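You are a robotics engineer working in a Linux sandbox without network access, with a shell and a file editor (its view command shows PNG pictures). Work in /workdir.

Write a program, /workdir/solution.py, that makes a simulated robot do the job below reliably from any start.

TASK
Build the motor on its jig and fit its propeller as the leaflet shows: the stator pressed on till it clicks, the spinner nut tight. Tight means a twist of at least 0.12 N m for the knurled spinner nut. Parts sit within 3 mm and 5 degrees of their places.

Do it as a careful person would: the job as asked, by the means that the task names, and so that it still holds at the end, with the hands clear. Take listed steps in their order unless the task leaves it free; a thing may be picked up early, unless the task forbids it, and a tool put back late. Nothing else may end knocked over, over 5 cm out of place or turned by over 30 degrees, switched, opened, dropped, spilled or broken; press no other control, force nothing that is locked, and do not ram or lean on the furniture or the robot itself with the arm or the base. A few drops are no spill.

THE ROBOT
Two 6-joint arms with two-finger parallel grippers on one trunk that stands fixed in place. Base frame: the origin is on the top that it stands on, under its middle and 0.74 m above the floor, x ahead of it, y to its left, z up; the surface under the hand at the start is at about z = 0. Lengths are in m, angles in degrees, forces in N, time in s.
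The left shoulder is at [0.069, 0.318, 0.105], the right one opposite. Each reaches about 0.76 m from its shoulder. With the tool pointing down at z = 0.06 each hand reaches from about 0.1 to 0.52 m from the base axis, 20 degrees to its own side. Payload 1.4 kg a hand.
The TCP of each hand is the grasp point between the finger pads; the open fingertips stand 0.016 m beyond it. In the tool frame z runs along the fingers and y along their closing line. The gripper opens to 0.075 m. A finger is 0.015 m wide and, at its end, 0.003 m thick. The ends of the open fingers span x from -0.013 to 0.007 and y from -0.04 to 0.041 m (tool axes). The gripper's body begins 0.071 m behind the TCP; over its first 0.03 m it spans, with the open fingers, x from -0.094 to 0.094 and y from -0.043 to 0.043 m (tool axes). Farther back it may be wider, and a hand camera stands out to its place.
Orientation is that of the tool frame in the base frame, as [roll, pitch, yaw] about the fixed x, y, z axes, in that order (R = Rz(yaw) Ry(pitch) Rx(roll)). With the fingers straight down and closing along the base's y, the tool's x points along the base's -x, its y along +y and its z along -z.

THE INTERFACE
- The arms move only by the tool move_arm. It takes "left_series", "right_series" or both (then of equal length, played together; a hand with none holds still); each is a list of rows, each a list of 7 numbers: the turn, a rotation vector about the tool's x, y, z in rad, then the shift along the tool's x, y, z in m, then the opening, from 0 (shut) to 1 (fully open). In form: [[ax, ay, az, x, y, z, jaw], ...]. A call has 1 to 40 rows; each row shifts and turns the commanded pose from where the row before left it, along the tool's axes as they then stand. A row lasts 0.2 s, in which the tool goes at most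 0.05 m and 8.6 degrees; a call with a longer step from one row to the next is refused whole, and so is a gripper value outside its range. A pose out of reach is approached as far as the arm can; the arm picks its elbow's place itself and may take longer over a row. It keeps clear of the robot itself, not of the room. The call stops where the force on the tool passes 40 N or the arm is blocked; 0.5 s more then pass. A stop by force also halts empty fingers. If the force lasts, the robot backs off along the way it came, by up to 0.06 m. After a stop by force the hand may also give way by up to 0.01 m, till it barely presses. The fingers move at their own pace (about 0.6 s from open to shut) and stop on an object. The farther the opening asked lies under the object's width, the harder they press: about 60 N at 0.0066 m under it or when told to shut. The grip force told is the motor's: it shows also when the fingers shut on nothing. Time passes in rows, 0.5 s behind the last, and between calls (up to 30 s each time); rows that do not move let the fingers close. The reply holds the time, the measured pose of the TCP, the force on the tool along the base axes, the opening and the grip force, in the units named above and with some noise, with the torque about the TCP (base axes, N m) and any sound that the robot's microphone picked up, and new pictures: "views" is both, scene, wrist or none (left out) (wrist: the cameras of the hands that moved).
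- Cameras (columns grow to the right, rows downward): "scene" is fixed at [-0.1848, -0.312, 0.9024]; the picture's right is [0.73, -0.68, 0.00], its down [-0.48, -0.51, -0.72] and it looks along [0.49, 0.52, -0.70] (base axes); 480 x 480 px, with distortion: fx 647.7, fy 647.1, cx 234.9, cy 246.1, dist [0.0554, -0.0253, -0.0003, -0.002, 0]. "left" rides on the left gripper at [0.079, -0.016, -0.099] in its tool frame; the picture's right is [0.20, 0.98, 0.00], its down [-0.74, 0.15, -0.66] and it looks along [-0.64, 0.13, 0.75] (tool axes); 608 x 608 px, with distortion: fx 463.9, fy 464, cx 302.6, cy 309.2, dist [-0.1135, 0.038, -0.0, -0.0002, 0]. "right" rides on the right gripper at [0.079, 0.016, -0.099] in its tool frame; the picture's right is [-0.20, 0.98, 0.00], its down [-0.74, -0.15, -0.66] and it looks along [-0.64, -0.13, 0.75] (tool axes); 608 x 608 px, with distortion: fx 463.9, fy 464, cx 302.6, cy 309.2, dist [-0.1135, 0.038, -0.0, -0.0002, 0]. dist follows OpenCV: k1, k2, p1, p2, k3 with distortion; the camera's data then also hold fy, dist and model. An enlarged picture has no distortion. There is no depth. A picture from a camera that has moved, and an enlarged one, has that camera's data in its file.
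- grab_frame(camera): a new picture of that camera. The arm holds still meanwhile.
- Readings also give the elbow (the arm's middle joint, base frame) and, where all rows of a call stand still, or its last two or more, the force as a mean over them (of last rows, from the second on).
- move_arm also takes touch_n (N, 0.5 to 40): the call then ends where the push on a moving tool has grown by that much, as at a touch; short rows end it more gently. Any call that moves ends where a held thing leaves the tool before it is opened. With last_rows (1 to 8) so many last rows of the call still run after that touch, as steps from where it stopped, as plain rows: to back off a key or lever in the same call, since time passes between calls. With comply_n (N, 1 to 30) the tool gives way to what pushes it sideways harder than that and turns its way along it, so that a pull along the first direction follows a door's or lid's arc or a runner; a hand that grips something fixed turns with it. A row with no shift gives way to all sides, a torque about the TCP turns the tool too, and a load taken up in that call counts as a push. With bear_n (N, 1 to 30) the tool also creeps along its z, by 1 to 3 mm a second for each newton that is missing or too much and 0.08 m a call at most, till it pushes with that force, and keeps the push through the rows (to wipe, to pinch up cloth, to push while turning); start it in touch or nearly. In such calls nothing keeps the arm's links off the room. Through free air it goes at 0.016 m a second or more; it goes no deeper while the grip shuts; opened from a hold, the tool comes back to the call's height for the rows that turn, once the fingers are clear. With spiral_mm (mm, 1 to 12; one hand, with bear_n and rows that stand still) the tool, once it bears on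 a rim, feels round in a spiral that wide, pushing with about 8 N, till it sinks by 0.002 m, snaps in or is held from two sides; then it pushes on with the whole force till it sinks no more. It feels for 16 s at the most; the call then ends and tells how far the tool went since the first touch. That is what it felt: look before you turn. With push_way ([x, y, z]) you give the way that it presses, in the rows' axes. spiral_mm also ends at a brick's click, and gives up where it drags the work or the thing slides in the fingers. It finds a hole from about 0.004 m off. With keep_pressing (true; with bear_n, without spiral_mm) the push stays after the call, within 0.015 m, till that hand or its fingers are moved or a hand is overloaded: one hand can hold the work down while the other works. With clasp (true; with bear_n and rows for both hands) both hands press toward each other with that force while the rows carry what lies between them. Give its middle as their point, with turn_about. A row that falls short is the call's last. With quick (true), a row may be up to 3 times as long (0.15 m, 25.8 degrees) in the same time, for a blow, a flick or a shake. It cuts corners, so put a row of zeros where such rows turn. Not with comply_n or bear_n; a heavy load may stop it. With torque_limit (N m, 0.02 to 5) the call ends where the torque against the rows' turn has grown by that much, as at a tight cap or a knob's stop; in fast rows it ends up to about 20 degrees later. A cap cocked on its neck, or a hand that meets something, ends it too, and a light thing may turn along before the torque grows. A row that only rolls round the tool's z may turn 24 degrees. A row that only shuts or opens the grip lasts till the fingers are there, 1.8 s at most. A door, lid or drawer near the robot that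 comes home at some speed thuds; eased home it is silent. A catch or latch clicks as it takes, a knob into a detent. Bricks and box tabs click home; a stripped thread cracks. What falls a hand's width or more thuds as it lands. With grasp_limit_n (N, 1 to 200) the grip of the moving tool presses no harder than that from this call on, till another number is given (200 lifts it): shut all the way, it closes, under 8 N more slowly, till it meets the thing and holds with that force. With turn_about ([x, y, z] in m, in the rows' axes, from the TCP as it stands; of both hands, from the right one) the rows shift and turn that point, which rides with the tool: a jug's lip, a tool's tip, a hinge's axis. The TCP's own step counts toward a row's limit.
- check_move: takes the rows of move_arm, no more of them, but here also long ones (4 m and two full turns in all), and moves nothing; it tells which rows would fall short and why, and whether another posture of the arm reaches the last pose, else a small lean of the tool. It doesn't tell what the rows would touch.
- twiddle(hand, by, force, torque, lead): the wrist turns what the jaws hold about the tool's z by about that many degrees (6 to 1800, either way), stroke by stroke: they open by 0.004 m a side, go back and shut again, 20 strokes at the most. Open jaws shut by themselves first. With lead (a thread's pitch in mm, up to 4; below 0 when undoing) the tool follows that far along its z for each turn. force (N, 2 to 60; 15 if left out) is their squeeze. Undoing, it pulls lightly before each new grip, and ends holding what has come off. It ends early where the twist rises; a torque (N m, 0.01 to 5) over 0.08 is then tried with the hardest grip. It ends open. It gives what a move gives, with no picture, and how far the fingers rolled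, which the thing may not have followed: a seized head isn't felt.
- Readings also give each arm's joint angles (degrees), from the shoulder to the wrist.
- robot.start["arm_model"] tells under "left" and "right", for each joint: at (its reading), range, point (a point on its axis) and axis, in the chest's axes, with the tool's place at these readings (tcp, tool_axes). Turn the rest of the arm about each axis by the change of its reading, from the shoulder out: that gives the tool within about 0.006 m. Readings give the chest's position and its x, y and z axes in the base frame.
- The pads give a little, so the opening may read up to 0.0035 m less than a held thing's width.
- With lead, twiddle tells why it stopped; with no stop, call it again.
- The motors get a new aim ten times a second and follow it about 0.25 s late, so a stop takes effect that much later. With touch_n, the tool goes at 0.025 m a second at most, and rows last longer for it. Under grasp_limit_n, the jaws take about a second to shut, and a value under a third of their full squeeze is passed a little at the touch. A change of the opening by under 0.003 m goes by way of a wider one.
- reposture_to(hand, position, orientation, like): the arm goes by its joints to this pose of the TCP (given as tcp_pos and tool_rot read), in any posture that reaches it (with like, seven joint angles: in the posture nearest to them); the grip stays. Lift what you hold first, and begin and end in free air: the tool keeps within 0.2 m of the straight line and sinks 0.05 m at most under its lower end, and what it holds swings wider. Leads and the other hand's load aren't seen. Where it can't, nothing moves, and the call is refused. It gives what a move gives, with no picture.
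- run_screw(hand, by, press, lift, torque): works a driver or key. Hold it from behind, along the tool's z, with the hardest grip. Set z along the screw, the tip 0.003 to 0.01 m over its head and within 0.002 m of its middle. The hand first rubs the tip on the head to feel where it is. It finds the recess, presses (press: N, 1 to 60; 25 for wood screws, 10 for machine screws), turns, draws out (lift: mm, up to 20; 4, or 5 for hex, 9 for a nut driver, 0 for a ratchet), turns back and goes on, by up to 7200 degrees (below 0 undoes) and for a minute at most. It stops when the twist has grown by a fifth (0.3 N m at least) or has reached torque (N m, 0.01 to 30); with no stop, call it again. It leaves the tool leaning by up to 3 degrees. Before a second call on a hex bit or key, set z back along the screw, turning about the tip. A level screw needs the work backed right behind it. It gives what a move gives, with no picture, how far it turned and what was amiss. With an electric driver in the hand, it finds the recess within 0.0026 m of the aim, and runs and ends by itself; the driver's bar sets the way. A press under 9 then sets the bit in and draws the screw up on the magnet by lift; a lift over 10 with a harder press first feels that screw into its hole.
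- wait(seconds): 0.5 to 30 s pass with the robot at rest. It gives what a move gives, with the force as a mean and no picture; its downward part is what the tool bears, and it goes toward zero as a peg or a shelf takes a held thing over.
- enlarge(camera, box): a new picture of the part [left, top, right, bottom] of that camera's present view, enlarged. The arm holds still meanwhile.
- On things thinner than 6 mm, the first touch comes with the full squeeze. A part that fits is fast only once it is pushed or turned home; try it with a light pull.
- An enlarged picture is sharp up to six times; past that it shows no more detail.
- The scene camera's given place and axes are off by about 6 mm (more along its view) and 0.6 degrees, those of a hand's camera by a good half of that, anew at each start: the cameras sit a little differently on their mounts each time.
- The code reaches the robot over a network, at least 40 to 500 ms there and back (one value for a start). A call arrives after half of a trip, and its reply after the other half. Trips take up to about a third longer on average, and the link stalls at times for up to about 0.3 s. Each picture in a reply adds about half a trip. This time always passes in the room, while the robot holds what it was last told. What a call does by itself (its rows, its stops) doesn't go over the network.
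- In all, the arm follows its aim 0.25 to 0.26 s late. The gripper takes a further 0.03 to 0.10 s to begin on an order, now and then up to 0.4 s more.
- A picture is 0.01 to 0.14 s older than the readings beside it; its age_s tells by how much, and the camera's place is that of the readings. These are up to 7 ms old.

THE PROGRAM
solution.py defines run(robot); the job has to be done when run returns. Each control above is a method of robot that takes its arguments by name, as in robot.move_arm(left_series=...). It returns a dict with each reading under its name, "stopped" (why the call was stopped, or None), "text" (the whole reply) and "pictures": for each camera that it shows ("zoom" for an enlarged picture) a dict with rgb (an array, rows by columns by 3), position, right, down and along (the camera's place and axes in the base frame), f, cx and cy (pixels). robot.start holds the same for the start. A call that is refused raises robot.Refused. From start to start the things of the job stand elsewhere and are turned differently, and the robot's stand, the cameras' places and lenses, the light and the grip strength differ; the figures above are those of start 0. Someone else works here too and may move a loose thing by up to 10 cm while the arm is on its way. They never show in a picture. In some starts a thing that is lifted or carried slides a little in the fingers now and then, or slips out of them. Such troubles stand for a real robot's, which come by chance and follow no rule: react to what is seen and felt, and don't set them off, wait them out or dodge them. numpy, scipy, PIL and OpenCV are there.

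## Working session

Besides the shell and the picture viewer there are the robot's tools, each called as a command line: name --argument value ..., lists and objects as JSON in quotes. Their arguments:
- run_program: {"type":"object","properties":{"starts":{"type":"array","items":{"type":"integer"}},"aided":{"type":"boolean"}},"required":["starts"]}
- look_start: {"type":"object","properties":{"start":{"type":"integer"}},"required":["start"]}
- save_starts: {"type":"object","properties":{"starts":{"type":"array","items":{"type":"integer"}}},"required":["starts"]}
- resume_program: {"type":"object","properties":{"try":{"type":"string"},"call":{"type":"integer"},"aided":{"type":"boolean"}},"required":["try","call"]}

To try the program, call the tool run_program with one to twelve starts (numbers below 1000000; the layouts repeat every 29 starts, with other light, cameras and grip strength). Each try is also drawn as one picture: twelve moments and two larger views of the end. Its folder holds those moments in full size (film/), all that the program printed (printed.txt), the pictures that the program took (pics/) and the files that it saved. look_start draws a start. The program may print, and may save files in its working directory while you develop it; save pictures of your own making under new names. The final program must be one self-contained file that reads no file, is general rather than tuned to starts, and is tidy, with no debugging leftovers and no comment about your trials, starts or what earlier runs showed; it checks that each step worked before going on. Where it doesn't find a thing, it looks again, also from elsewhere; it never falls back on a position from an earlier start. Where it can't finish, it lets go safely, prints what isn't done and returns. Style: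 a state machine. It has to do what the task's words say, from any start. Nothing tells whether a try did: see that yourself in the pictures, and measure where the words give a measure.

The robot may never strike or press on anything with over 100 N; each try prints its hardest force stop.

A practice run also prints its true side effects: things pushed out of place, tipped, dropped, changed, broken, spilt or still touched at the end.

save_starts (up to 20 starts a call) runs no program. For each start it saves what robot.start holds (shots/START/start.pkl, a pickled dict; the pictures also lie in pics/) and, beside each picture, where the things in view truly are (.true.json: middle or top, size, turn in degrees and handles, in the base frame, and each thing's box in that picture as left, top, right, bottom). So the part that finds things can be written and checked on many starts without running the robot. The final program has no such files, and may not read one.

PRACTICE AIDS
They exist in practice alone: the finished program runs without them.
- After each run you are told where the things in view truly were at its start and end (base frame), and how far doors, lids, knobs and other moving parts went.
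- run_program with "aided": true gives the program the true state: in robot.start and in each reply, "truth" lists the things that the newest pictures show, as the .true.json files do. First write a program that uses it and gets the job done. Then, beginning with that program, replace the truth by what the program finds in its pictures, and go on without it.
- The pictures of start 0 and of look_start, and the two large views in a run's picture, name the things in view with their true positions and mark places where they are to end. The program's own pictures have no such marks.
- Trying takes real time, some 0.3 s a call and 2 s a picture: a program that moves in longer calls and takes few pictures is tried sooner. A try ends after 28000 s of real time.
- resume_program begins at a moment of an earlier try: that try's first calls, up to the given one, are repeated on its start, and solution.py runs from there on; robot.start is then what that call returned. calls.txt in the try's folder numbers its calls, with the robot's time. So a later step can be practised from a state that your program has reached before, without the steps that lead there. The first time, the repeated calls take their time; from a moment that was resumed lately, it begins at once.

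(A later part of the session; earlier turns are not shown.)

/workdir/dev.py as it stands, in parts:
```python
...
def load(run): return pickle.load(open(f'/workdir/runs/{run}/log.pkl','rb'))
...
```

```bash
cd /workdir && cat xd.py xe.py e12.py
```

```text
# ================================================================ development helpers
import pickle, time
np.set_printoptions(precision=2, suppress=True, linewidth=200)
_out=open('out.txt','w'); LOG=[]
def say(*a): print(*a,file=_out,flush=True)
def mm(v): return np.round(np.asarray(v)*1e3,1)
def dg(R): return np.round(spin_vector(R[:3,:3])/DEG,1)
def brief(reply): return ' | '.join(l for l in reply['text'].split('\n') if not l.startswith(('left_','right_','chest','t:')) and 'joints allow' not in l)[:500]
_n=[0]
def snap(tag,view,items=(),screens=(),**extra):
    _n[0]+=1; im=np.clip(view.rgb*1.3,0,255).astype(np.uint8)
    for k,(shape,frame) in enumerate(items):
        t=Trace(view,shape,frame,list(screens)+[i for j,i in enumerate(items) if j!=k])
        for p in t.pixels: cv2.circle(im,tuple(int(round(c*16)) for c in p),14,[(255,0,255),(0,255,0),(0,200,255),(255,255,0)][k%4],-1,cv2.LINE_AA,4)
    cv2.putText(im,f'{_n[0]} {tag}',(5,18),0,0.6,(255,255,255),2)
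    cv2.imwrite(f's{_n[0]:03d}_{tag.replace(" ","_")}.jpg',im[...,::-1])
    pickle.dump(dict(tag=tag,rgb=view.rgb,focal=view.focal,centre=view.centre,dist=view.dist,frame=view.frame,frames=[f for _,f in items],**extra),open(f's{_n[0]:03d}.pkl','wb'))
SH=dict(seat=seat_shape(),jig=jig_shape(),foot=foot_shape(),bearing=bearing_shape(),spacer=spacer_shape(),stator=stator_shape(),bell=bell_shape(),propeller=propeller_shape(),washer=washer_shape(),nut=nut_shape())
#        radius height width tipz
DIM=dict(seat=(48,63,0,0),jig=(70,43,0,0),foot=(40,28,25,16),bearing=(9.5,6,19,3.2),spacer=(9.5,8,19,4.5),stator=(23,14,45,3),bell=(27,53,54,14),propeller=(13,10,22,2),washer=(11,5,22,1),nut=(11,26,22,4))
def scaled(sh,k):
    sh.edges=[r*np.r_[k,k,k,np.ones(9)] for r in sh.edges]; sh.flanks=[(e*k,*r) for e,*r in sh.flanks]
scaled(SH['bearing'],.992); scaled(SH['spacer'],.988); scaled(SH['washer'],.99)
def axis_dir(F): return np.round(F[:2,2]/DEG,1)
def st(arm,tag,reply=None):
    say(tag,'t',arm.link.state['t'],'p',mm(arm.tool[:3,3]),'F',arm.reading('contact_force'),'T',arm.reading('wrist_torque'),'w',mm(arm.reading('grip_width')),arm.reading('finger_force'),brief(reply) if reply else '')
def sight(arm,name,guess,spread,screens=(),view=None,yaws=(0,),tilt=None,tag=''):
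    R,H=DIM[name][0]*MM,DIM[name][1]*MM; sh=SH[name]
    view=view or arm.look_at(carry(guess,(0,0,H/2)),np.hypot(R,H/2)+spread+.002)
    scr=arm.screens()+list(screens); tilt=tilt or .05; spread=max(spread,.002)
    F,sup,share=locate(view,sh,[guess@upright(0,0,0,y*DEG) for y in yaws],spread,(.006,.006,min(spread,.006),tilt,tilt,.05 if sh.symmetry else .001),scr)
    say('  see',tag,name,mm(F[:3,3]),'tilt',axis_dir(F),'yaw',round(heading(F)/DEG,1),'sup',round(sup,2),round(share,2),'moved',mm(F[:3,3]-guess[:3,3]))
    snap(tag+name,view,[(sh,F),*screens],arm.screens(),tool=arm.tool,width=arm.reading('grip_width'))
    return F,view
def level(arm,F):
    X=inverse(arm.tool)@F
    for _ in range(3):
        pol=to_polar(arm.base,arm.tool); a=pol[0]; n=(arm.tool@X)[:3,2]
        arm.offsets[3]-=n[0]*np.cos(a)+n[1]*np.sin(a); arm.offsets[4]+=-n[0]*np.sin(a)+n[1]*np.cos(a)
    F=arm.tool@X; say('  offsets',arm.offsets/DEG,'tilt now',axis_dir(F)); return F
def fit_lean(arm,p,yaw,least=0,rise=0.0):
    for lean in range(least,40,2):
        G=pose(p,fingers_down(yaw,lean*DEG))
        if min(arm.slack(G),arm.slack(shifted(G,UP*rise)))>3: return G
def over(arm,p,z=0.125):
    a=arm.azimuth(p); r=min(np.linalg.norm((p-arm.base)[:2]),0.44)
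    return fit_lean(arm,(arm.base[0]+r*np.cos(a),arm.base[1]+r*np.sin(a),z),a)
def travel(arm,G,z=0.125):
    T=arm.tool; up=fit_lean(arm,(*T[:2,3],max(z,T[2,3])),np.arctan2(T[1,1],T[0,1])-np.pi/2)
    dn=fit_lean(arm,(*G[:2,3],max(z,G[2,3])),np.arctan2(G[1,1],G[0,1])-np.pi/2)
    r=arm.move(up,dn,G)
    if r['stopped']: st(arm,'travel stop',r)
    arm.move(G)
def tipped(p,R): return pose(np.asarray(p)-R[:,2]*FINGERTIP,R)
def shifts(arm,legs,**kw):
    R=arm.read_pose()[:3,:3]; rows=[]
    for d,stride in legs:
        n=max(1,int(np.ceil(np.linalg.norm(d)/stride))); rows+=[[0,0,0,*(R.T@d/n)]]*n
    return arm.play(rows,**kw)
def tap(arm,shift,lift,drop,**kw):
    a=arm.azimuth(arm.tool[:3,3]); side=np.array([-np.sin(a),np.cos(a),0])*.004
    return shifts(arm,[(UP*lift*.7,.01),(UP*lift*.3+side+shift,.01),(0*UP,1),(-side,.002),(-UP*drop,.0017)],**kw)
def lower_to(arm,G,tol=.6*MM):
    tr=[]
    for k in range(8):
        m=G[:3,3]-arm.tool[:3,3]; tr.append(str(mm(m)))
        if abs(m[2])<tol and np.hypot(m[0],m[1])<2*MM: break
        if m[2]<0 and np.hypot(m[0],m[1])<2*MM: shifts(arm,[(UP*m[2]*(.7 if m[2]<-.002 else 1),.002)])
        else: tap(arm,m*[1,1,0],.009,.009-m[2]-.0005)
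    say('    lower',' '.join(tr))
def pick(arm,name,guess,turn=0.0,yaw=None,force=200,yaws=(0,),lean=0,tipz=None):
    R,H,W,tz=np.array(DIM[name])*MM; tz=tipz or tz
    yaw=arm.azimuth(guess[:3,3])+turn if yaw is None else yaw
    Rg=fit_lean(arm,guess[:3,3]+UP*(tz+FINGERTIP),yaw,lean,0.012)[:3,:3]
    arm.opening=min(W+.02,FULL_OPENING)
    G=tipped(guess[:3,3]+UP*(H+.018),Rg); travel(arm,fit_lean(arm,G[:3,3],yaw,lean))
    F,_=sight(arm,name,guess,.014,yaws=yaws,tilt=.05 if R>.02 else .02)
    G=tipped(F[:3,3]+UP*(max(tz,min(H,.03))+.007),Rg); arm.move(G); arm.move(G)
    F,_=sight(arm,name,F,.004,tilt=.05 if R>.02 else .02)
    G=tipped(F[:3,3]+UP*tz,Rg); arm.move(shifted(G,UP*.002),stride=.008); lower_to(arm,G,.6*MM if H<.011 else 1.2*MM)
    F,_=sight(arm,name,F,.003,tilt=.02); say('  in tool',mm((inverse(arm.tool)@F)[:3,3]))
    r=arm.set_jaws(0,grasp_limit_n=force); st(arm,'shut',r)
    X=inverse(arm.tool)@F; X[1,3]=0
    r=arm.move(shifted(arm.tool,UP*.016),stride=.005); st(arm,'lifted',r)
    F,_=sight(arm,name,arm.tool@X,.003,tag='held '); X=inverse(arm.tool)@F
    say('  held',mm(X[:3,3]),'axis',np.round(X[:2,2]/DEG,1)); return X
def upright_tool(X,p,yaw):
    """Tool pose that puts the held part's origin at p with its axis vertical and the hand facing yaw."""
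    R=fingers_down(yaw); R=turn_between(R@X[:3,2],UP)@R
    return pose(np.asarray(p)-R@X[:3,3],R)
def setup(robot,side=None):
    link=Link(robot); arm=Arm(link,side or 'left')
    arm.move(over(arm,arm.tool[:3,3],.14)); say('calibrated',arm.calibrate_camera(),mm(arm.mount[:3,3]))
    return link,arm

def ease(self, goal, across=0.5 * MM, along=0.5 * MM, tries=10):
    tr=[]
    for _ in range(tries):
        miss = goal[:3, 3] - self.tool[:3, 3]; tr.append(str(mm(miss)))
        if np.hypot(miss[0], miss[1]) < across and abs(miss[2]) < along: break
        self.move(goal, stride=0.01)
    say('    ease',' '.join(tr)); return len(tr)<tries
Arm.ease=ease
def truth(link):
    T={}
    for cam in('scene','left','right'):
        for t in link.call('grab_frame',camera=cam).get('truth',[]): T[(t['name'].split()[-1],round(t['centre'][1],2))]=t
    return T
def find_jig(arm,jig,screens=(),name='jig'):
    travel(arm,fit_lean(arm,jig+UP*.11,arm.azimuth(jig)))
    J,_=sight(arm,name,upright(*jig),.014,screens,yaws=(-6,-3,0,3,6)); return level(arm,J)

class Fitter:
    def __init__(s,arm,name,X,S,stack=(),target='seat'):
        s.arm,s.name,s.X,s.S,s.stack,s.target=arm,name,X,S,stack,target
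    def look(s,tag='',spread=.003):
        arm=s.arm; scr=[(SH[n],s.S@upright(0,0,z)) for n,z in s.stack]
        F,v=sight(arm,s.name,arm.tool@s.X,.002,tag='held ',tilt=.03); s.X=inverse(arm.tool)@F
        view=arm.look_at(carry(s.S,(0,0,.035)),.062)
        s.S,_=sight(arm,s.target,s.S,spread,[(SH[s.name],F)]+scr,tilt=.02,view=view); D=inverse(s.S)@F
        say('REL',s.name,tag,mm(D[:3,3]),axis_dir(D),'yaw',round(wrap(heading(D),np.pi/2)/DEG,1),'held',mm(s.X[:3,3]),axis_dir(s.X),'F',arm.reading('contact_force')); return D
    def goal(s,z,yaw,period=None):
        G=upright_tool(s.X,carry(s.S,(0,0,z)),yaw)
        if period: G=upright_tool(s.X,carry(s.S,(0,0,z)),yaw+wrap(heading(s.S)+period[1]-heading(G@s.X),period[0]))
        return G
    def enter(s,z,yaw=None,period=None,press=.005,deep=.0015,tries=10):
        arm=s.arm; yaw=arm.azimuth(s.S[:3,3]) if yaw is None else yaw
        travel(arm,s.goal(z+.012,yaw,period),max(.135,z+.045)); s.look('arrive',.006)
        arm.move(s.goal(z+.008,yaw,period)); arm.move(s.goal(z+.008,yaw,period))
        m=s.goal(z+.003,yaw,period)[:3,3]-arm.tool[:3,3]; tap(arm,m*[1,1,0],.006,.006-m[2]); D=s.look('hover')
        lift=.006; drop=lift+D[2,3]-z+press; gain=.8
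        for k in range(tries):
            r=tap(arm,-gain*s.S[:3,:2]@D[:2,3],lift,drop); D=s.look(f'tap{k} '+brief(r))
            if D[2,3]<z-deep: return D
            lift=drop=press+.008; gain=.7
def views(arm,S,names,z):
    a=arm.azimuth(S[:3,3]); arm.opening=FULL_OPENING
    for t in(-80,80,0):
        G=fit_lean(arm,carry(S,(0,0,z)),a+t*DEG); arm.move(G); arm.move(G)
        snap('cal wide',arm.look_at(carry(S,(0,0,.04)),.075),tool=arm.tool,width=.075,S=S,names=names)
        snap('cal near',arm.look_at(carry(S,(0,0,z-.045)),.022 if len(names)<4 else .04),tool=arm.tool,width=.075,S=S,names=names)
def unload(arm):
    for _ in range(4):
        f=arm.reading('contact_force')[2]
        if f<3: break
        r=shifts(arm,[(UP*f*1e-3,.006)]); st(arm,'unload',r)
def where(link,arm,name,t):
    c=np.array(t['centre']); arm.opening=FULL_OPENING; travel(arm,over(arm,c))
    for u in link.call('grab_frame',camera=arm.side)['truth']:
        if u['name']==t['name'] and np.linalg.norm(np.array(u['centre'])-c)<(.02 if name=='bearing' else .2): t=u
    return upright(*t['centre'][:2],.014 if name in('bearing','spacer','washer','propeller') else 0,t['yaw']*DEG)
def run(robot):
    T={t['name'].split()[-1]:t for t in robot.start['truth']}
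    jig=np.array(T['propeller']['centre'])+[-0.06,0.27,-0.019]
    link,arm=setup(robot); S=find_jig(arm,jig); stack=[]
    def release(w,up,F=None):
        unload(arm); r=arm.set_jaws(w); st(arm,'open',r); arm.move(shifted(arm.tool,UP*up))
    def bear(f,n):
        r=arm.play([np.zeros(6)]*8,bear_n=n); st(arm,f'bear {n}',r); return f.look()
    say('===== foot'); g=where(link,arm,'foot',T['foot']); az=arm.azimuth(g[:3,3])
    f=Fitter(arm,'foot',pick(arm,'foot',g,yaw=az+wrap(heading(g)-az,np.pi/4),yaws=(-6,-3,0,3,6)),S,target='jig')
    f.enter(.043,period=(np.pi/2,0),press=.007,deep=.003); bear(f,4); release(.04,.03); S=f.S
    for name,y in(('bearing',.209),('spacer',.261),('bearing',.313)):
        say('=====',name)
        f=Fitter(arm,name,pick(arm,name,upright(jig[0]+.04,jig[1]+y,.014)),S)
        f.enter(.063); S=f.S; release(.026,.025)
    say('===== stator'); g=where(link,arm,'stator',T['stator'])
    f=Fitter(arm,'stator',pick(arm,'stator',g,yaws=(-6,-3,0,3,6)),S)
    f.enter(.063); bear(f,3); bear(f,5); bear(f,10); release(.06,.04); stack=[('stator',.046)]
    say('===== bell'); g=where(link,arm,'bell',T['bell'])
    f=Fitter(arm,'bell',pick(arm,'bell',g,yaws=range(0,60,5)),S,stack)
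    f.enter(.065,press=.012,deep=.008); bear(f,3); zb=bear(f,7)[2,3]; release(.07,.055); views(arm,f.S,['bell']*4,.13); stack+=[('bell',zb)]
    say('===== prop',zb); g=where(link,arm,'propeller',T['propeller']); g=upright(*g[:3,3],0)
    f=Fitter(arm,'propeller',pick(arm,'propeller',g,yaw=-np.pi/2,yaws=(-4,)),S,stack)
    f.enter(zb+.053,yaw=-np.pi/2+heading(S),press=.007,deep=.004); bear(f,3); zp=bear(f,5)[2,3]; release(.035,.04); views(arm,f.S,['propeller']*4,.135); stack+=[('propeller',zp)]
    say('===== washer',zp)
    f=Fitter(arm,'washer',pick(arm,'washer',upright(jig[0]+.04,jig[1]+.157,.014)),S,stack)
    f.enter(zb+.053,press=.007,deep=.004); bear(f,3); zw=bear(f,5)[2,3]; release(.035,.03); views(arm,f.S,['washer']*3,.135); stack+=[('washer',zw)]
    say('===== nut',zw); g=where(link,arm,'nut',T['nut'])
    f=Fitter(arm,'nut',pick(arm,'nut',g),S,stack)
    f.enter(zb+.053,press=.005,deep=.001,tries=5); f.look()
    for k in range(4):
        r=link.call('twiddle',hand=arm.side,by=720,force=15,torque=.2,lead=1.0); arm.opening=arm.reading('grip_width'); st(arm,'twiddle'); say(r['text']); f.look()
        snap('wide',arm.look())
    arm.set_jaws(.04); arm.move(shifted(arm.tool,UP*.03)); views(arm,f.S,['nut']*3,.15)
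```

```bash
cd /workdir && grep -n "=====" runs/016_start29/out.txt; sed -n '/===== nut/,$p' runs/016_start29/out.txt | cut -c1-420; ls runs/016_start29 | tail -50 | tr '\n' ' '
```

```text
4:===== foot
32:===== bearing
53:===== spacer
80:===== bearing
100:===== stator
142:===== bell
171:===== prop 0.03979851678798151
212:===== washer 0.07358464914716079
241:===== nut 0.08203157477586616
===== nut 0.08203157477586616
  see  nut [471.1  98.6   1.2] tilt [-0.6  0.3] yaw 108.0 sup 0.83 1.0 moved [ 4.1 -6.4  1.2]
  see  nut [470.   97.3   1.6] tilt [-0.6  0.4] yaw 108.0 sup 0.88 1.0 moved [-1.  -1.3  0.4]
    lower [-0.7 -0.5  4.2] [ 0.2 -0.5  0.8]
  see  nut [470.1  96.9   1.8] tilt [-0.9  0.6] yaw 108.0 sup 0.91 1.0 moved [ 0.1 -0.5  0.2]
  in tool [-0.8 -0.8 18.8]
shut t 394.0 p [468.4  98.7  21.4] F [-0.4, 0.8, 1.0] T [-0.03, 0.0, -0.03] w 20.8 60.6 
lifted t 395.4 p [469.9  97.9  41.2] F [-2.2, 1.8, -0.7] T [-0.01, 0.01, -0.03] w 20.8 59.9 
  see held  nut [469.7  97.2  24.9] tilt [-1.2  1.7] yaw 108.0 sup 0.62 0.76 moved [-2.5  0.4  3.2]
  held [ 0.4 -0.7 16.3] axis [-0.1  1. ]
  see held  nut [334.3 295.8 101.2] tilt [-0.6 -1.2] yaw 132.8 sup 0.94 0.67 moved [ 1.8  0.7 -1.5]
  see  seat [333.  297.   -0.3] tilt [ 0. -0.] yaw -4.2 sup 0.61 0.51 moved [-0.1  1.4  0.3]
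REL nut arrive [  1.2  -1.1 101.5] [-0.6 -1.2] yaw -43.0 held [-1.4 -0.  17.8] [ 0.9 -0.1] F [2.4, 0.5, 0.5]
  see held  nut [332.5 300.   98.9] tilt [-0.3 -0.3] yaw 132.7 sup 0.94 0.67 moved [-0.  0.  0.]
  see  seat [332.6 295.2  -0.4] tilt [0.1 0.1] yaw -4.4 sup 0.59 0.5 moved [-0.5 -1.8 -0.1]
REL nut hover [-0.6  4.6 99.3] [-0.3 -0.5] yaw -42.9 held [-1.4 -0.  17.8] [ 0.9 -0.1] F [0.8, 0.9, 0.5]
  see held  nut [333.6 295.7  90.8] tilt [-0.5 -0.3] yaw 132.7 sup 0.93 0.67 moved [-0.  0.  0.]
  see  seat [333.2 295.1  -0.9] tilt [0.  0.1] yaw -4.4 sup 0.59 0.51 moved [ 0.6 -0.1 -0.5]
REL nut tap0  [ 0.3  0.4 91.8] [-0.5 -0.5] yaw -42.9 held [-1.4 -0.  17.8] [ 0.9 -0.1] F [2.2, 0.8, 5.4]
  see held  nut [333.6 295.7  90.8] tilt [-0.5 -0.3] yaw 132.7 sup 0.93 0.67 moved [ 0.  0. -0.]
  see  seat [333.2 295.2  -1. ] tilt [0.  0.1] yaw -4.3 sup 0.59 0.51 moved [ 0.  0. -0.]
REL nut  [ 0.3  0.4 91.8] [-0.5 -0.5] yaw -42.9 held [-1.4  0.  17.8] [ 0.9 -0.1] F [2.2, 0.8, 5.4]
twiddle t 475.6 p [335.5 295.6  97.6] F [1.3, -0.2, -0.3] T [-0.02, 0.01, 0.01] w 74.7 0.1 
t: 475.6
left_tcp_pos: [0.3324, 0.3017, 0.0993]
left_tool_rot: [-177.2, -1.4, 81.8]
left_contact_force: [1.3, -0.2, -0.3]
left_mean force: [1.1, 0.07, 0.03]
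left_wrist_torque: [-0.02, 0.01, 0.01]
left_grip_width: 0.0747
left_finger_force: 0.1
left_joint angles: [9.8, 2.4, 0.0, 108.3, 72.1, 91.4, -88.4]
left_elbow: [0.0917, 0.2943, 0.3686]
right_tcp_pos: [0.3972, -0.2962, 0.1212]
right_tool_rot: [179.7, -1.7, 179.7]
right_contact_force: [-0.4, 0.3, -0.2]
right_mean force: [0.05, -0.1, 0.18]
right_wrist_torque: [-0.01, 0.0, 0.0]
right_grip_width: 0.0753
right_finger_force: 0.2
right_joint angles: [0.4, 26.2, 0.0, 73.4, 82.1, 89.7, 0.7]
right_elbow: [0.1983, -0.2985, 0.3412]
chest position: [-0.0, -0.0001, 0.105]
chest axes: [[1.0, 0.0, 0.0], [0.0, 1.0, 0.0], [0.0, 0.0, 1.0]]
fingers rolled: 166.0
strokes: 4
  see held  nut [334.6 292.1  80.5] tilt [0.9 5.1] yaw 35.4 sup 0.69 1.0 moved [-0.2 -2.   0.6]
  see  seat [335.3 291.9  -0.2] tilt [-0.   0.2] yaw -4.2 sup 0.63 0.52 moved [ 2.1 -3.2  0.8]
REL nut  [-0.6 -0.1 80.7] [0.5 5.1] yaw 39.6 held [-3.4  0.1 17.2] [ 4.7 -1.2] F [1.3, -0.2, -0.3]
twiddle t 541.9 p [331.  294.9  91.3] F [0.2, 0.0, 1.4] T [-0.02, -0.02, 0.02] w 75.0 0.1 
t: 541.9
left_tcp_pos: [0.328, 0.301, 0.093]
left_tool_rot: [-177.8, -2.1, 84.3]
left_contact_force: [0.2, 0.0, 1.4]
left_mean force: [0.54, -0.22, 0.65]
left_wrist_torque: [-0.02, -0.02, 0.02]
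left_grip_width: 0.075
left_finger_force: 0.1
left_joint angles: [10.4, 1.7, 0.0, 110.7, 70.1, 91.9, -85.2]
left_elbow: [0.0894, 0.2964, 0.3667]
right_tcp_pos: [0.3972, -0.2962, 0.1212]
right_tool_rot: [179.8, -1.7, 179.7]
right_contact_force: [-0.6, 0.1, -0.7]
right_mean force: [-0.18, -0.28, 0.06]
right_wrist_torque: [0.01, 0.01, 0.0]
right_grip_width: 0.0753
right_finger_force: 0.1
right_joint angles: [0.4, 26.2, 0.0, 73.4, 82.1, 89.7, 0.7]
right_elbow: [0.1983, -0.2985, 0.3412]
chest position: [-0.0, -0.0001, 0.105]
chest axes: [[1.0, 0.0, 0.0], [0.0, 1.0, 0.0], [0.0, 0.0, 1.0]]
fingers rolled: 138.0
strokes: 2
  see held  nut [332.8 291.9  75. ] tilt [-0.2  4. ] yaw 37.9 sup 0.34 1.0 moved [2.3 0.3 0.9]
  see  seat [335.2 292.1   0. ] tilt [0.1 0. ] yaw -4.4 sup 0.67 0.51 moved [-0.1  0.1  0.2]
REL nut  [-2.5 -0.4 75. ] [-0.6  4. ] yaw 42.2 held [-2.9  2.3 16.2] [ 4.1 -1.5] F [0.2, 0.0, 1.4]
twiddle t 621.1 p [323.9 296.3  84.4] F [1.6, 0.1, 1.1] T [-0.05, -0.01, 0.04] w 75.1 0.1 
t: 621.1
left_tcp_pos: [0.3209, 0.3024, 0.086]
left_tool_rot: [-177.2, -1.8, 76.1]
left_contact_force: [1.6, 0.1, 1.1]
left_mean force: [2.23, -0.42, 0.46]
left_wrist_torque: [-0.05, -0.01, 0.04]
left_grip_width: 0.0751
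left_finger_force: 0.1
left_joint angles: [10.5, -0.8, 0.0, 114.7, 68.7, 92.0, -93.3]
left_elbow: [0.0745, 0.2964, 0.367]
right_tcp_pos: [0.3972, -0.2962, 0.1212]
right_tool_rot: [179.8, -1.7, 179.7]
right_contact_force: [-0.5, 0.0, -0.3]
right_mean force: [0.02, -0.3, 0.05]
right_wrist_torque: [0.02, -0.02, 0.0]
right_grip_width: 0.0753
right_finger_force: 0.1
right_joint angles: [0.4, 26.2, 0.0, 73.4, 82.1, 89.7, 0.7]
right_elbow: [0.1983, -0.2985, 0.3412]
chest position: [-0.0, -0.0001, 0.105]
chest axes: [[1.0, 0.0, 0.0], [0.0, 1.0, 0.0], [0.0, 0.0, 1.0]]
fingers rolled: 191.0
strokes: 3
  see held  nut [325.5 292.6  68.5] tilt [0.6 3.8] yaw 29.7 sup 0.3 1.0 moved [ 0.4 -0.5  0.3]
  see  seat [334.7 291.4  -0. ] tilt [0.2 0. ] yaw -4.3 sup 0.66 0.52 moved [-0.5 -0.7 -0.1]
REL nut  [-9.5  0.4 68.5] [0.1 3.7] yaw 34.0 held [-3.3  2.8 15.8] [ 3.8 -1.6] F [1.6, 0.1, 1.1]
twiddle t 696.2 p [332.7 296.5  76.1] F [1.9, -0.5, 0.4] T [-0.03, -0.02, 0.03] w 74.7 0.0 
t: 696.2
left_tcp_pos: [0.3296, 0.3025, 0.078]
left_tool_rot: [-178.3, -2.9, 95.5]
left_contact_force: [1.9, -0.5, 0.4]
left_mean force: [2.03, -0.39, 0.73]
left_wrist_torque: [-0.03, -0.02, 0.03]
left_grip_width: 0.0747
left_finger_force: 0.0
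left_joint angles: [10.0, 4.4, 0.0, 111.4, 66.7, 92.3, -74.4]
left_elbow: [0.1001, 0.2911, 0.3667]
right_tcp_pos: [0.3972, -0.2962, 0.1212]
right_tool_rot: [179.8, -1.7, 179.7]
right_contact_force: [-0.1, 0.1, -0.3]
right_mean force: [0.3, 0.03, 0.0]
right_wrist_torque: [-0.01, 0.0, 0.0]
right_grip_width: 0.0753
right_finger_force: 0.0
right_joint angles: [0.4, 26.2, 0.0, 73.4, 82.1, 89.7, 0.7]
right_elbow: [0.1983, -0.2985, 0.3412]
chest position: [-0.0, -0.0001, 0.105]
chest axes: [[1.0, 0.0, 0.0], [0.0, 1.0, 0.0], [0.0, 0.0, 1.0]]
fingers rolled: 8.0
strokes: 3
  see held  nut [333.8 292.9  59.7] tilt [-0.6  2.5] yaw 49.1 sup 0.36 1.0 moved [-1.7 -0.7 -0.5]
  see  seat [335.4 292.3  -0.2] tilt [-0.   0.1] yaw -4.4 sup 0.61 0.44 moved [ 0.8  0.9 -0.1]
REL nut  [-1.6  0.4 59.9] [-0.8  2.4] yaw -36.5 held [-3.9  1.1 16.3] [ 3.3 -1.2] F [1.9, -0.5, 0.4]
s145_seat.jpg s146.pkl s146_held_nut.jpg s147.pkl s147_seat.jpg s148.pkl s148_held_nut.jpg s149.pkl s149_seat.jpg s150.pkl s150_held_nut.jpg s151.pkl s151_seat.jpg s152.pkl s152_held_nut.jpg s153.pkl s153_seat.jpg s154.pkl s154_wide.jpg s155.pkl s155_held_nut.jpg s156.pkl s156_seat.jpg s157.pkl s157_wide.jpg s158.pkl s158_held_nut.jpg s159.pkl s159_seat.jpg s160.pkl s160_wide.jpg s161.pkl s161_held_nut.jpg s162.pkl s162_seat.jpg s163.pkl s163_wide.jpg s164.pkl s164_cal_wide.jpg s165.pkl s165_cal_near.jpg s166.pkl s166_cal_wide.jpg s167.pkl s167_cal_near.jpg s168.pkl s168_cal_wide.jpg s169.pkl s169_cal_near.jpg solution.py 
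```

```bash
cd /workdir && cat dev.py mont.py mk.sh; ls start0 start0/pics; cat runs/016_start29/printed.txt | tail -30
```

```text
import pickle, sys, time, json, glob
from PIL import Image
for f in sorted(glob.glob('/workdir/src/[a-c]_*.py')): exec(open(f).read())
exec(open('/workdir/xl.py').read())
def sheet(ims,out,cols,scale=1.0):
    ims=[Image.fromarray(i).resize((int(608*scale),int(608*scale*i.shape[0]/i.shape[1])),Image.LANCZOS) for i in ims]
    w=ims[0].width; h=max(i.height for i in ims); M=Image.new('RGB',(w*cols,h*((len(ims)+cols-1)//cols)))
    for k,i in enumerate(ims): M.paste(i,((k%cols)*w,(k//cols)*h))
    M.save(out)
def draw(view,items,screens=(),text='',gain=1.0,up=1):
    im=np.clip(view.rgb*gain,0,255).astype(np.uint8)
    if up>1: im=cv2.resize(im,None,fx=up,fy=up,interpolation=cv2.INTER_CUBIC)
    for k,(shape,frame) in enumerate(items):
        t=Trace(view,shape,frame,screens)
        for p in t.pixels: cv2.circle(im,tuple(int(round(c*16)) for c in (p+0.5)*up-0.5),14,[(255,0,255),(0,255,0),(0,200,255),(255,255,0)][k%4],-1,cv2.LINE_AA,4)
    cv2.putText(im,text,(5,18),0,0.6,(255,255,255),2)
    return im
def load(run): return pickle.load(open(f'/workdir/runs/{run}/log.pkl','rb'))
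def pic_of(e): return list(e['pics'].values())[0]
def calibrate(make,params,free,data,reach=0.5e-3,rounds=4,slack=(.02,.02,.02,.1,.1,.1),verbose=True,damp=3,refit=True):
    """data: list of [views, frame, screens]; joint LS over shape parameters and poses."""
    params=dict(params); sl=np.array(slack)
    for it in range(rounds):
        shape=make(**params); H=np.zeros((len(free),)*2); g=np.zeros(len(free)); res=[]
        alts=[make(**{**params,k:params[k]+0.0002}) for k in free]; back=[]
        for d in data:
            views,frame,screens=d
            if not isinstance(views,list): views=[views]
            if refit and it==0: frame,sup,_=fit(views,shape,frame,sl,screens,reach=reach*2); d[1]=frame
            A=np.diag(1/sl**2)*0.1; B=np.zeros((6,len(free))); a=np.zeros(6)
            for view in views:
                t=Trace(view,shape,frame,screens)
                if len(t.points)<10: continue
                span=max(2.5,reach*view.scale(frame[:3,3])*(1 if it<rounds//2 else .5)); off,clear=t.search(view,span)
                eye=carry(inverse(frame),view.eye); base=shape.edges_from(eye)[:,:3]
                idx=np.array([np.argmin(np.abs(base-l).sum(1)) for l in t.local])
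                S=((view.project(t.points+1e-5*np.eye(3)[:,None])-t.pixels)*t.normal).sum(2).T/1e-5
                Jp=np.concatenate([S,np.cross(t.points-frame[:3,3],S)],1)
                cols=[]
                for alt in alts:
                    b=alt.edges_from(eye)[:,:3]
                    if len(b)!=len(base): b=base
                    cols.append((S*((b[idx]-base[idx])@frame[:3,:3].T)).sum(1)/0.0002)
                Js=np.stack(cols,1); w=t.weight*clear/(1+(off/(0.5*span))**2)**2
                A+=(Jp.T*w)@Jp; B+=(Jp.T*w)@Js; a+=(Jp.T*w)@off
                H+=(Js.T*w)@Js; g+=(Js.T*w)@off; res.append(np.median(np.abs(off[clear>0.3])))
            Ai=np.linalg.inv(A); H-=B.T@Ai@B; g-=B.T@Ai@a; back.append((Ai,B,a))
        step=np.linalg.solve(H+np.eye(len(free))*damp,g)
        for k,s in zip(free,step): params[k]+=s
        for d,(Ai,B,a) in zip(data,back): d[1]=nudged(d[1],Ai@(a-B@step))
    sd=np.sqrt(np.diag(np.linalg.inv(H+np.eye(len(free))*1e-3)))
    if verbose: print('  '.join(f'{k}={params[k]:.2f}({s:.2f})' for k,s in zip(free,sd)),'med px',np.round(np.nanmean(res),2))
    return params
import inspect
def defaults(f): return {k:p.default for k,p in inspect.signature(f).parameters.items()}
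def mounts(L):
    out={}
    for h in BASE:
        z=[e for e in L if e['tag']=='tipzoom' and e['hand']==h][:2]
        if not z: continue
        vs=[View(pic_of(e)) for e in z]; M=inverse(read_pose(z[0]['state'],h))@vs[0].frame
        for v in vs: v.frame=M
        F,=scan(vs[0],fingertips(),[np.eye(4)],lattice(.011,.0005,np.arange(-14,15)*.0007),grain=.4e-3)
        way=unit(carry(F,[0,-.0375,.014])-M[:3,3])
        F,=scan(vs[1],fingertips(),[F],np.arange(-80,81)[:,None]*way*.25e-3,grain=.4e-3)
        F,sup,_=fit(vs,fingertips(),F,(.005,.005,.005,.002,.002,.002),reach=.8e-3,prior=np.eye(4))
        out[h]=inverse(F)@M
    return out
def handview(e,M): 
    T=read_pose(e['state'],e['hand']); return View(pic_of(e),T@M[e['hand']]),[(gripper(e['state'][e['hand']+'_grip_width']),T)]

def mm(v): return np.round(np.asarray(v)*1e3,1)
def snapview(f):
    d=pickle.load(open(f,'rb'))
    v=View(dict(rgb=d['rgb'],f=d['focal'][0],fy=d['focal'][1],cx=d['centre'][0]+.5,cy=d['centre'][1]+.5,dist=d['dist']),d['frame'])
    return v,d,([(gripper(d['width']),d['tool'])] if 'tool' in d else [])
def snaps(run,word=''): return [f[:f.rindex('/')+5]+'.pkl' for f in sorted(glob.glob(f'/workdir/runs/{run}/s*{word}.jpg'))]
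def plot(series,title='',size=400,xr=None,yr=None):
    im=np.full((size,size,3),255,np.uint8); P=np.concatenate([np.c_[x,y] for x,y in series]); lo,hi=P.min(0),P.max(0)
    if xr: lo[0],hi[0]=xr
    if yr: lo[1],hi[1]=yr
    f=lambda x,y:(int(30+(x-lo[0])/(hi[0]-lo[0]+1e-9)*(size-40)),int(size-20-(y-lo[1])/(hi[1]-lo[1]+1e-9)*(size-45)))
    for ax in(0,1):
        st=10**np.floor(np.log10((hi[ax]-lo[ax])/2+1e-9)); st*=2 if (hi[ax]-lo[ax])/st>10 else 1
        for t in np.arange(np.ceil(lo[ax]/st),hi[ax]/st+1e-6)*st:
            a,b=(f(t,lo[1]),f(t,hi[1])) if ax==0 else (f(lo[0],t),f(hi[0],t)); cv2.line(im,a,b,(220,220,220)); cv2.putText(im,f'{t:.3g}',(a[0]-8,size-5) if ax==0 else (0,a[1]+4),0,.35,(0,0,0))
    for k,(x,y) in enumerate(series):
        c=[(200,0,0),(0,130,0),(0,0,220),(200,120,0),(150,0,150),(0,150,150)][k%6]; pts=[f(a,b) for a,b in zip(x,y)]
        for p,q in zip(pts,pts[1:]): cv2.line(im,p,q,c,1,cv2.LINE_AA)
        for p in pts: cv2.circle(im,p,2,c,-1)
    cv2.putText(im,title,(35,14),0,.5,(0,0,0)); return im
import sys
from PIL import Image
def mont(files, out, cols=3, scale=1.0):
    ims=[Image.open(f).convert('RGB') for f in files]
    ims=[i.resize((int(i.width*scale),int(i.height*scale)),Image.LANCZOS) for i in ims]
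    w=max(i.width for i in ims); h=max(i.height for i in ims)
    rows=(len(ims)+cols-1)//cols
    M=Image.new('RGB',(w*cols,h*rows))
    for k,i in enumerate(ims): M.paste(i,((k%cols)*w,(k//cols)*h))
    M.save(out)
if __name__=='__main__':
    mont(sys.argv[4:], sys.argv[1], int(sys.argv[2]), float(sys.argv[3]))
#!/bin/bash
cd /workdir; cat src/[a-d]_*.py xd.py xe.py $1 > solution.py; python3 -m py_compile solution.py
start0:
pics

start0/pics:
000_left.json
000_left.png
000_right.json
000_right.png
000_scene.json
000_scene.png
```

```bash
cd /workdir && R=runs/016_start29; python3 mont.py v/a.png 3 0.7 $R/s150_held_nut.jpg $R/s154_wide.jpg $R/s157_wide.jpg $R/s163_wide.jpg $R/s164_cal_wide.jpg $R/s169_cal_near.jpg; ls $R | grep -v '^s[0-9]'; tail -20 $R/calls.txt
```

```text
calls.txt
film
film.png
out.txt
pics
printed.txt
solution.py
381 621.6 s enlarge
382 622.0 s grab_frame
383 696.2 s twiddle
384 696.4 s enlarge
385 696.8 s enlarge
386 697.1 s grab_frame
387 698.2 s move_arm
388 699.1 s move_arm
389 700.1 s move_arm
390 701.0 s move_arm
391 701.1 s enlarge
392 701.4 s enlarge
393 706.5 s move_arm
394 707.3 s move_arm
395 707.5 s enlarge
396 707.7 s enlarge
397 710.6 s move_arm
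398 711.5 s move_arm
399 711.6 s enlarge
400 711.8 s enlarge
```

View /workdir/v/a.png

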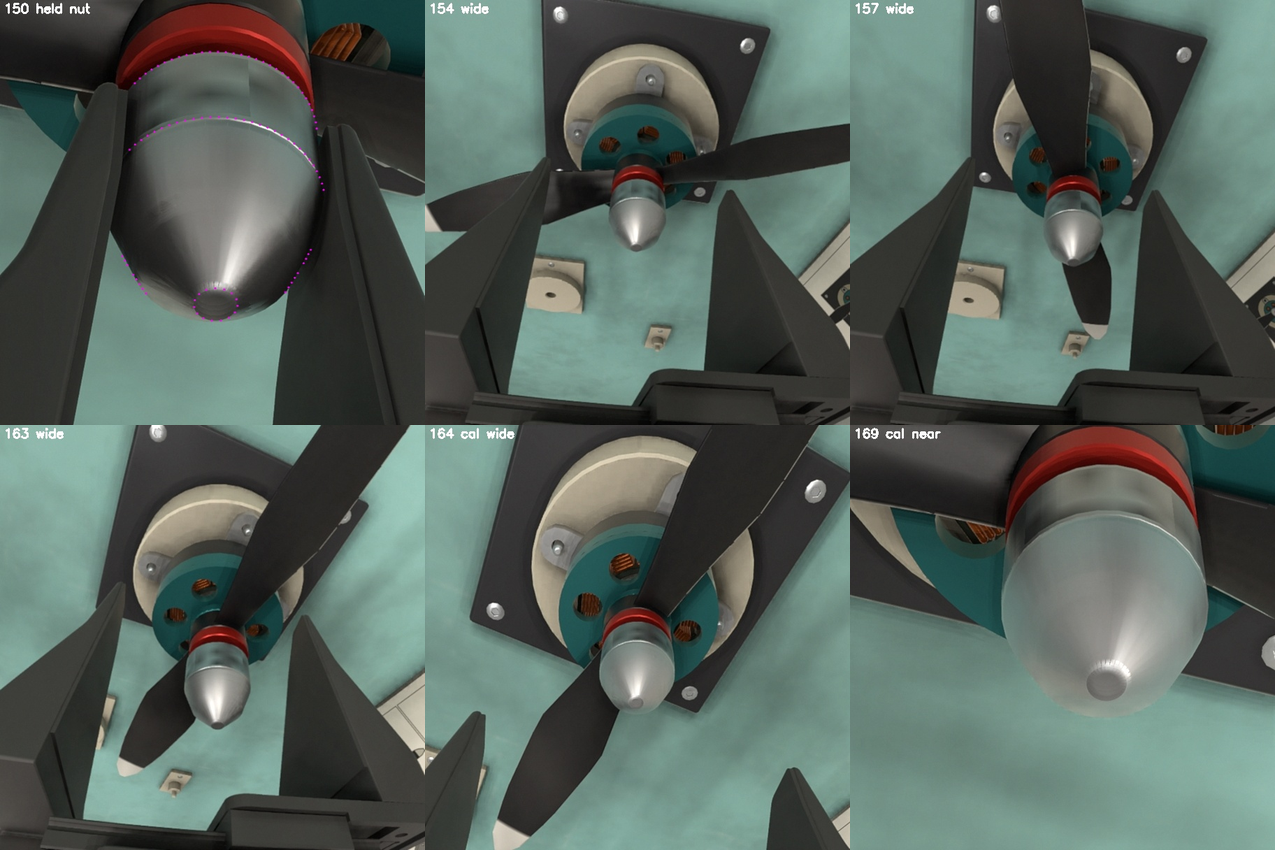

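```bash
cd /workdir && R=runs/016_start29; cat $R/printed.txt | tail; python3 mont.py v/a.png 3 0.7 $R/s165_cal_near.jpg $R/s167_cal_near.jpg $R/s169_cal_near.jpg runs/016_start0/$(ls runs/016_start0 | grep cal_near | tail -3 | head -1) runs/016_start0/$(ls runs/016_start0 | grep cal_near | tail -2 | head -1) runs/016_start0/$(ls runs/016_start0 | grep cal_near | tail -1); python3 -c "
import json
for t in json.load(open('shots/0/pics/000_scene.true.json')): print(t)
" | cut -c1-300; ls $R/film
```

```text
time_s
things
00_0s.png
01_24s.png
02_51s.png
03_77s.png
04_103s.png
05_131s.png
06_173s.png
07_218s.png
08_271s.png
09_345s.png
10_476s.png
11_712s.png
```

View /workdir/v/a.png

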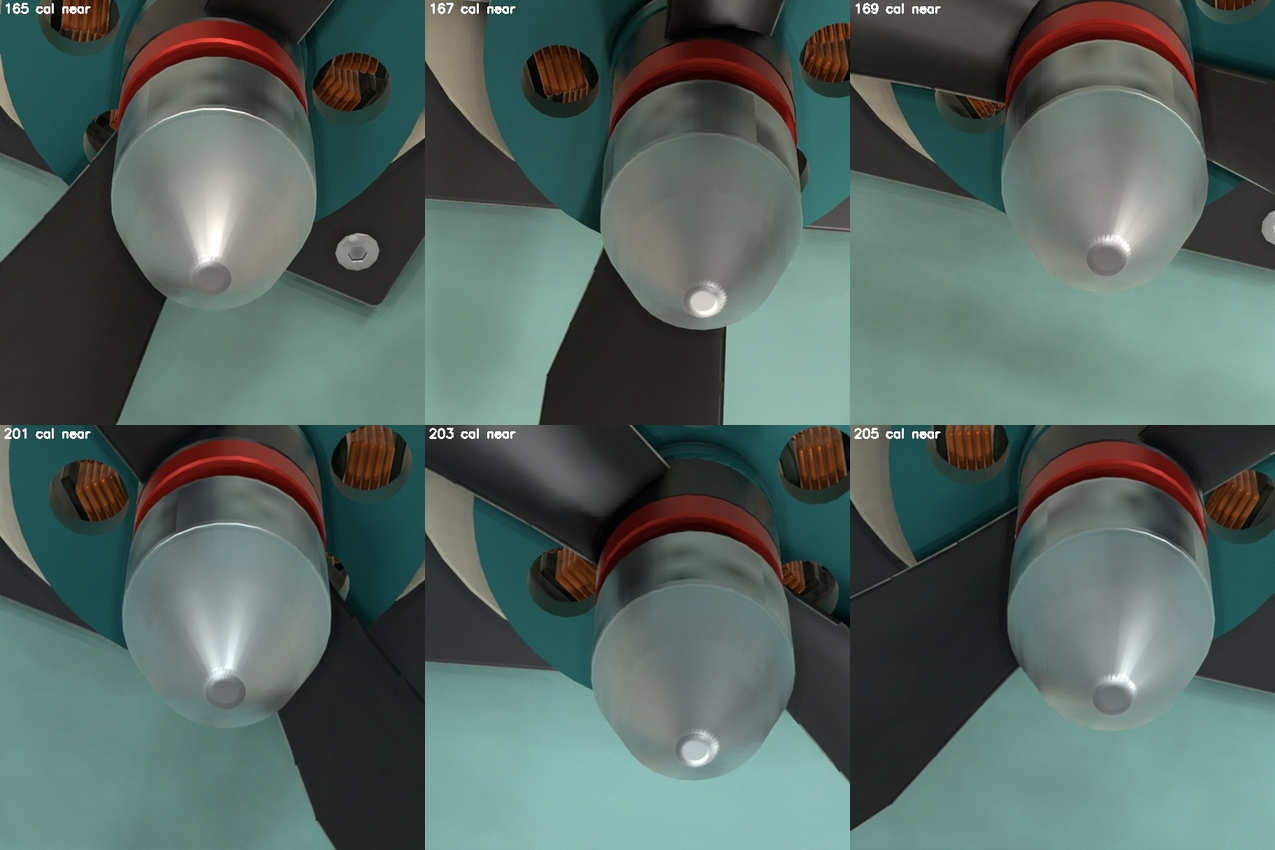

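View /workdir/runs/016_start29/film.png

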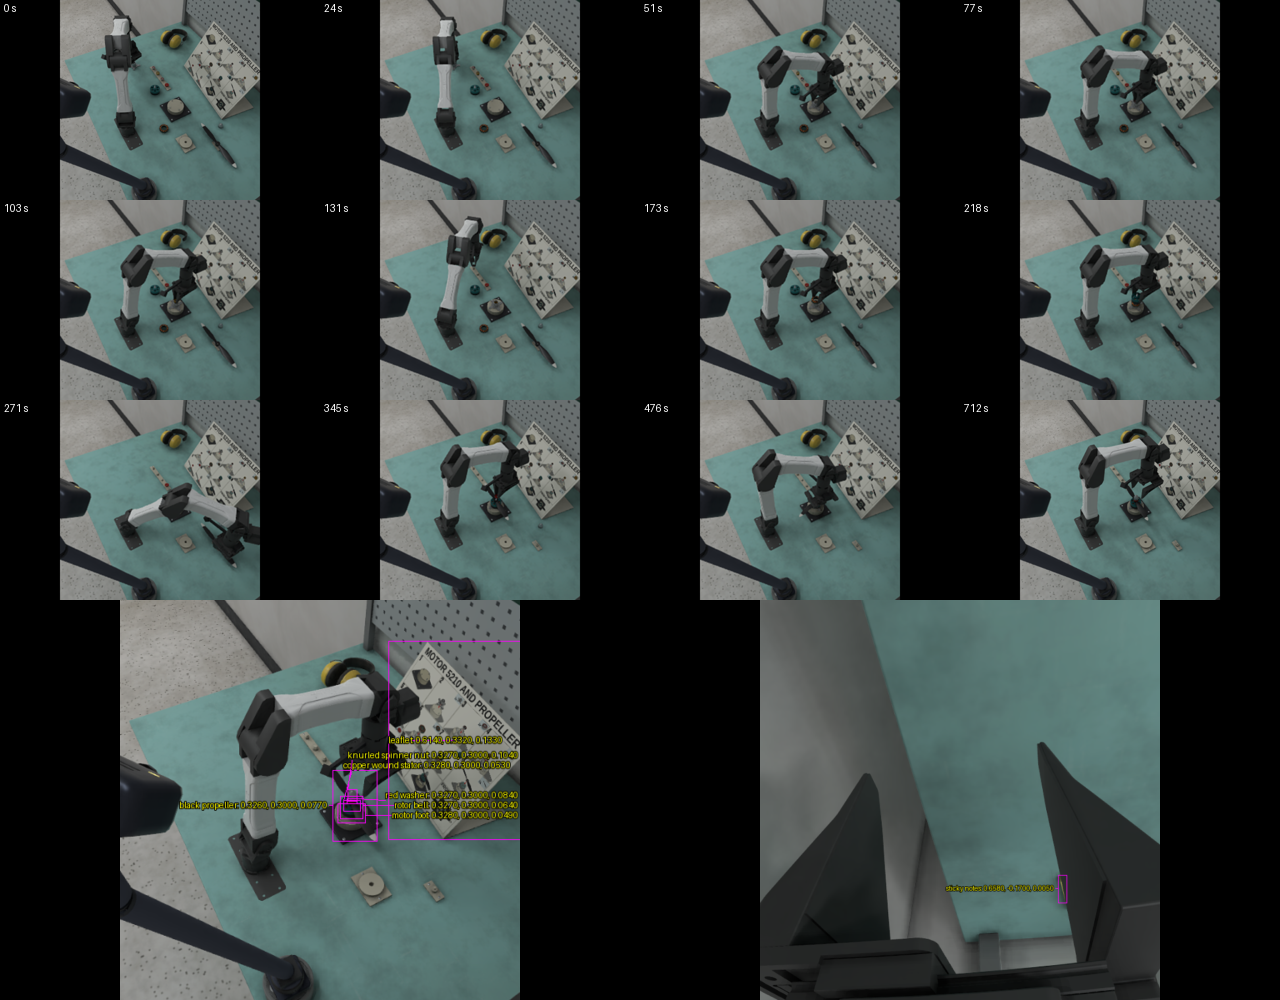

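```bash
cd /workdir && ls v pics | head -60; ls runs/002_start0 runs/002_start0/pics | head -60; python3 -c "
import json
d=json.load(open('shots/0/pics/000_scene.true.json'))
for t in d['things']: print(t)
" | cut -c1-300
```

```text
pics:

v:
a.png
b.png
c.png
runs/002_start0:
calls.txt
film
film.png
pics
printed.txt
solution.py

runs/002_start0/pics:
000_left.json
000_left.png
000_right.json
000_right.png
000_scene.json
000_scene.png
001_zoom.json
001_zoom.png
{'name': 'motor foot', 'centre': [0.279, 0.699, 0.014], 'size': [0.079, 0.079, 0.028], 'yaw': 156.0, 'tilt': 0, 'foot_top_z': [0.0, 0.028], 'box': [67, 190, 87, 216]}
{'name': 'ball bearing', 'centre': [0.368, 0.613, 0.017], 'size': [0.019, 0.019, 0.006], 'yaw': -90.0, 'tilt': 0, 'foot_top_z': [0.014, 0.02], 'box': [121, 195, 131, 204]}
{'name': 'ball bearing', 'centre': [0.368, 0.509, 0.017], 'size': [0.019, 0.019, 0.006], 'yaw': -90.0, 'tilt': 0, 'foot_top_z': [0.014, 0.02], 'box': [151, 220, 161, 228]}
{'name': 'brass spacer', 'centre': [0.368, 0.561, 0.018], 'size': [0.019, 0.019, 0.008], 'yaw': -90.0, 'tilt': 0, 'foot_top_z': [0.014, 0.022], 'box': [136, 207, 146, 215]}
{'name': 'rotor bell', 'centre': [0.292, 0.454, 0.027], 'size': [0.054, 0.054, 0.054], 'yaw': -116.0, 'tilt': 0, 'foot_top_z': [0.0, 0.055], 'box': [128, 241, 157, 270]}
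{'name': 'black propeller', 'centre': [0.388, 0.03, 0.019], 'size': [0.254, 0.026, 0.01], 'yaw': -90.0, 'tilt': 0, 'foot_top_z': [0.014, 0.024], 'box': [289, 316, 411, 411]}
{'name': 'red washer', 'centre': [0.368, 0.457, 0.017], 'size': [0.022, 0.022, 0.005], 'yaw': -90.0, 'tilt': 0, 'foot_top_z': [0.014, 0.019], 'box': [167, 232, 178, 241]}
{'name': 'copper wound stator', 'centre': [0.218, 0.225, 0.007], 'size': [0.045, 0.045, 0.014], 'yaw': -7.0, 'tilt': 0, 'foot_top_z': [0.0, 0.014], 'box': [177, 339, 205, 364]}
{'name': 'knurled spinner nut', 'centre': [0.467, 0.105, 0.013], 'size': [0.022, 0.022, 0.026], 'yaw': 108.0, 'tilt': 0, 'foot_top_z': [0.0, 0.026], 'box': [335, 307, 348, 321]}
{'name': 'sticky notes', 'centre': [0.658, -0.17, 0.005], 'size': [0.076, 0.076, 0.01], 'yaw': -78.0, 'tilt': 0, 'foot_top_z': [0.0, 0.01]}
{'name': 'ear defenders', 'centre': [0.618, 0.78, 0.041], 'size': [0.126, 0.191, 0.082], 'yaw': -70.0, 'tilt': 0, 'foot_top_z': [0.0, 0.082], 'handles': [[0.702, 0.811, 0.017]], 'box': [129, 96, 200, 144]}
```

```bash
cd /workdir && for r in 003_start0 004_start0; do ls runs/$r runs/$r/pics | tr '\n' ' '; echo; done; cat e2.py | head -40
```

```text
runs/003_start0: calls.txt film film.png pics printed.txt solution.py  runs/003_start0/pics: 000_left.json 000_left.png 000_right.json 000_right.png 000_scene.json 000_scene.png 001_zoom.json 001_zoom.png 002_zoom.json 002_zoom.png 003_zoom.json 003_zoom.png 004_zoom.json 004_zoom.png 005_zoom.json 005_zoom.png 006_zoom.json 006_zoom.png 007_zoom.json 007_zoom.png 008_zoom.json 008_zoom.png 009_zoom.json 009_zoom.png 010_zoom.json 010_zoom.png 011_zoom.json 011_zoom.png 
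runs/004_start0: film film.png pics printed.txt solution.py  runs/004_start0/pics: 000_left.json 000_left.png 000_right.json 000_right.png 000_scene.json 000_scene.png 
def run(robot):
    x=X(robot); h='left'
    T={t['name'].split()[-1]:np.array(t['centre']) for t in robot.start['truth']}
    T['jig']=np.array([0.335,0.28,0.03])
    x.move(h,x.cmd[h][0]+[0,0,0.04])
    plan=[('foot',0.045,0.065,[30,75,120]),('bearing',0.016,0.05,[20,80]),('spacer',0.016,0.05,[20,80]),('washer',0.016,0.05,[0,60]),('bell',0.04,0.09,[-10,40,90]),
          ('jig',0.08,0.10,[-45,0,45]),('stator',0.03,0.05,[-60,-15,30]),('nut',0.02,0.06,[-80,-45]),('propeller',0.04,0.06,[-60,-20])]
    for name,rad,z,yaws in plan:
        c=T[name]
        x.move(h,[*x.cmd[h][0][:2],0.13],quiet=True)
        x.move(h,[*c[:2],0.13],down(yaws[0]),quiet=True)
        for yaw in yaws:
            settle(x,h,[*c[:2],z],down(yaw)); x.show(h,name)
            pic=x.grab(h,name); uv,d=proj(pic,c)
            x.zoom(h,box(uv,rad/d*464+25),name)
    x.move(h,[*x.cmd[h][0][:2],0.15],quiet=True)
    x.move(h,[0.3,0.0,0.15],down(-45),quiet=True)
    for jaw in (1,0.25,0):
        x.move(h,x.cmd[h][0],jaw=jaw,still=3)
        x.grab(h,'fingers')
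        pic=robot.start['pictures']['scene']; uv,d=proj(pic,x.pose(h)[0]+[0,0,0.02])
        x.zoom('scene',box(uv,45,480),'fingers')
    x.save()
```

```bash
cd /workdir && python3 mont.py v/a.png 4 0.55 runs/003_start0/pics/0*_zoom.png
```

```text
(no output)
```

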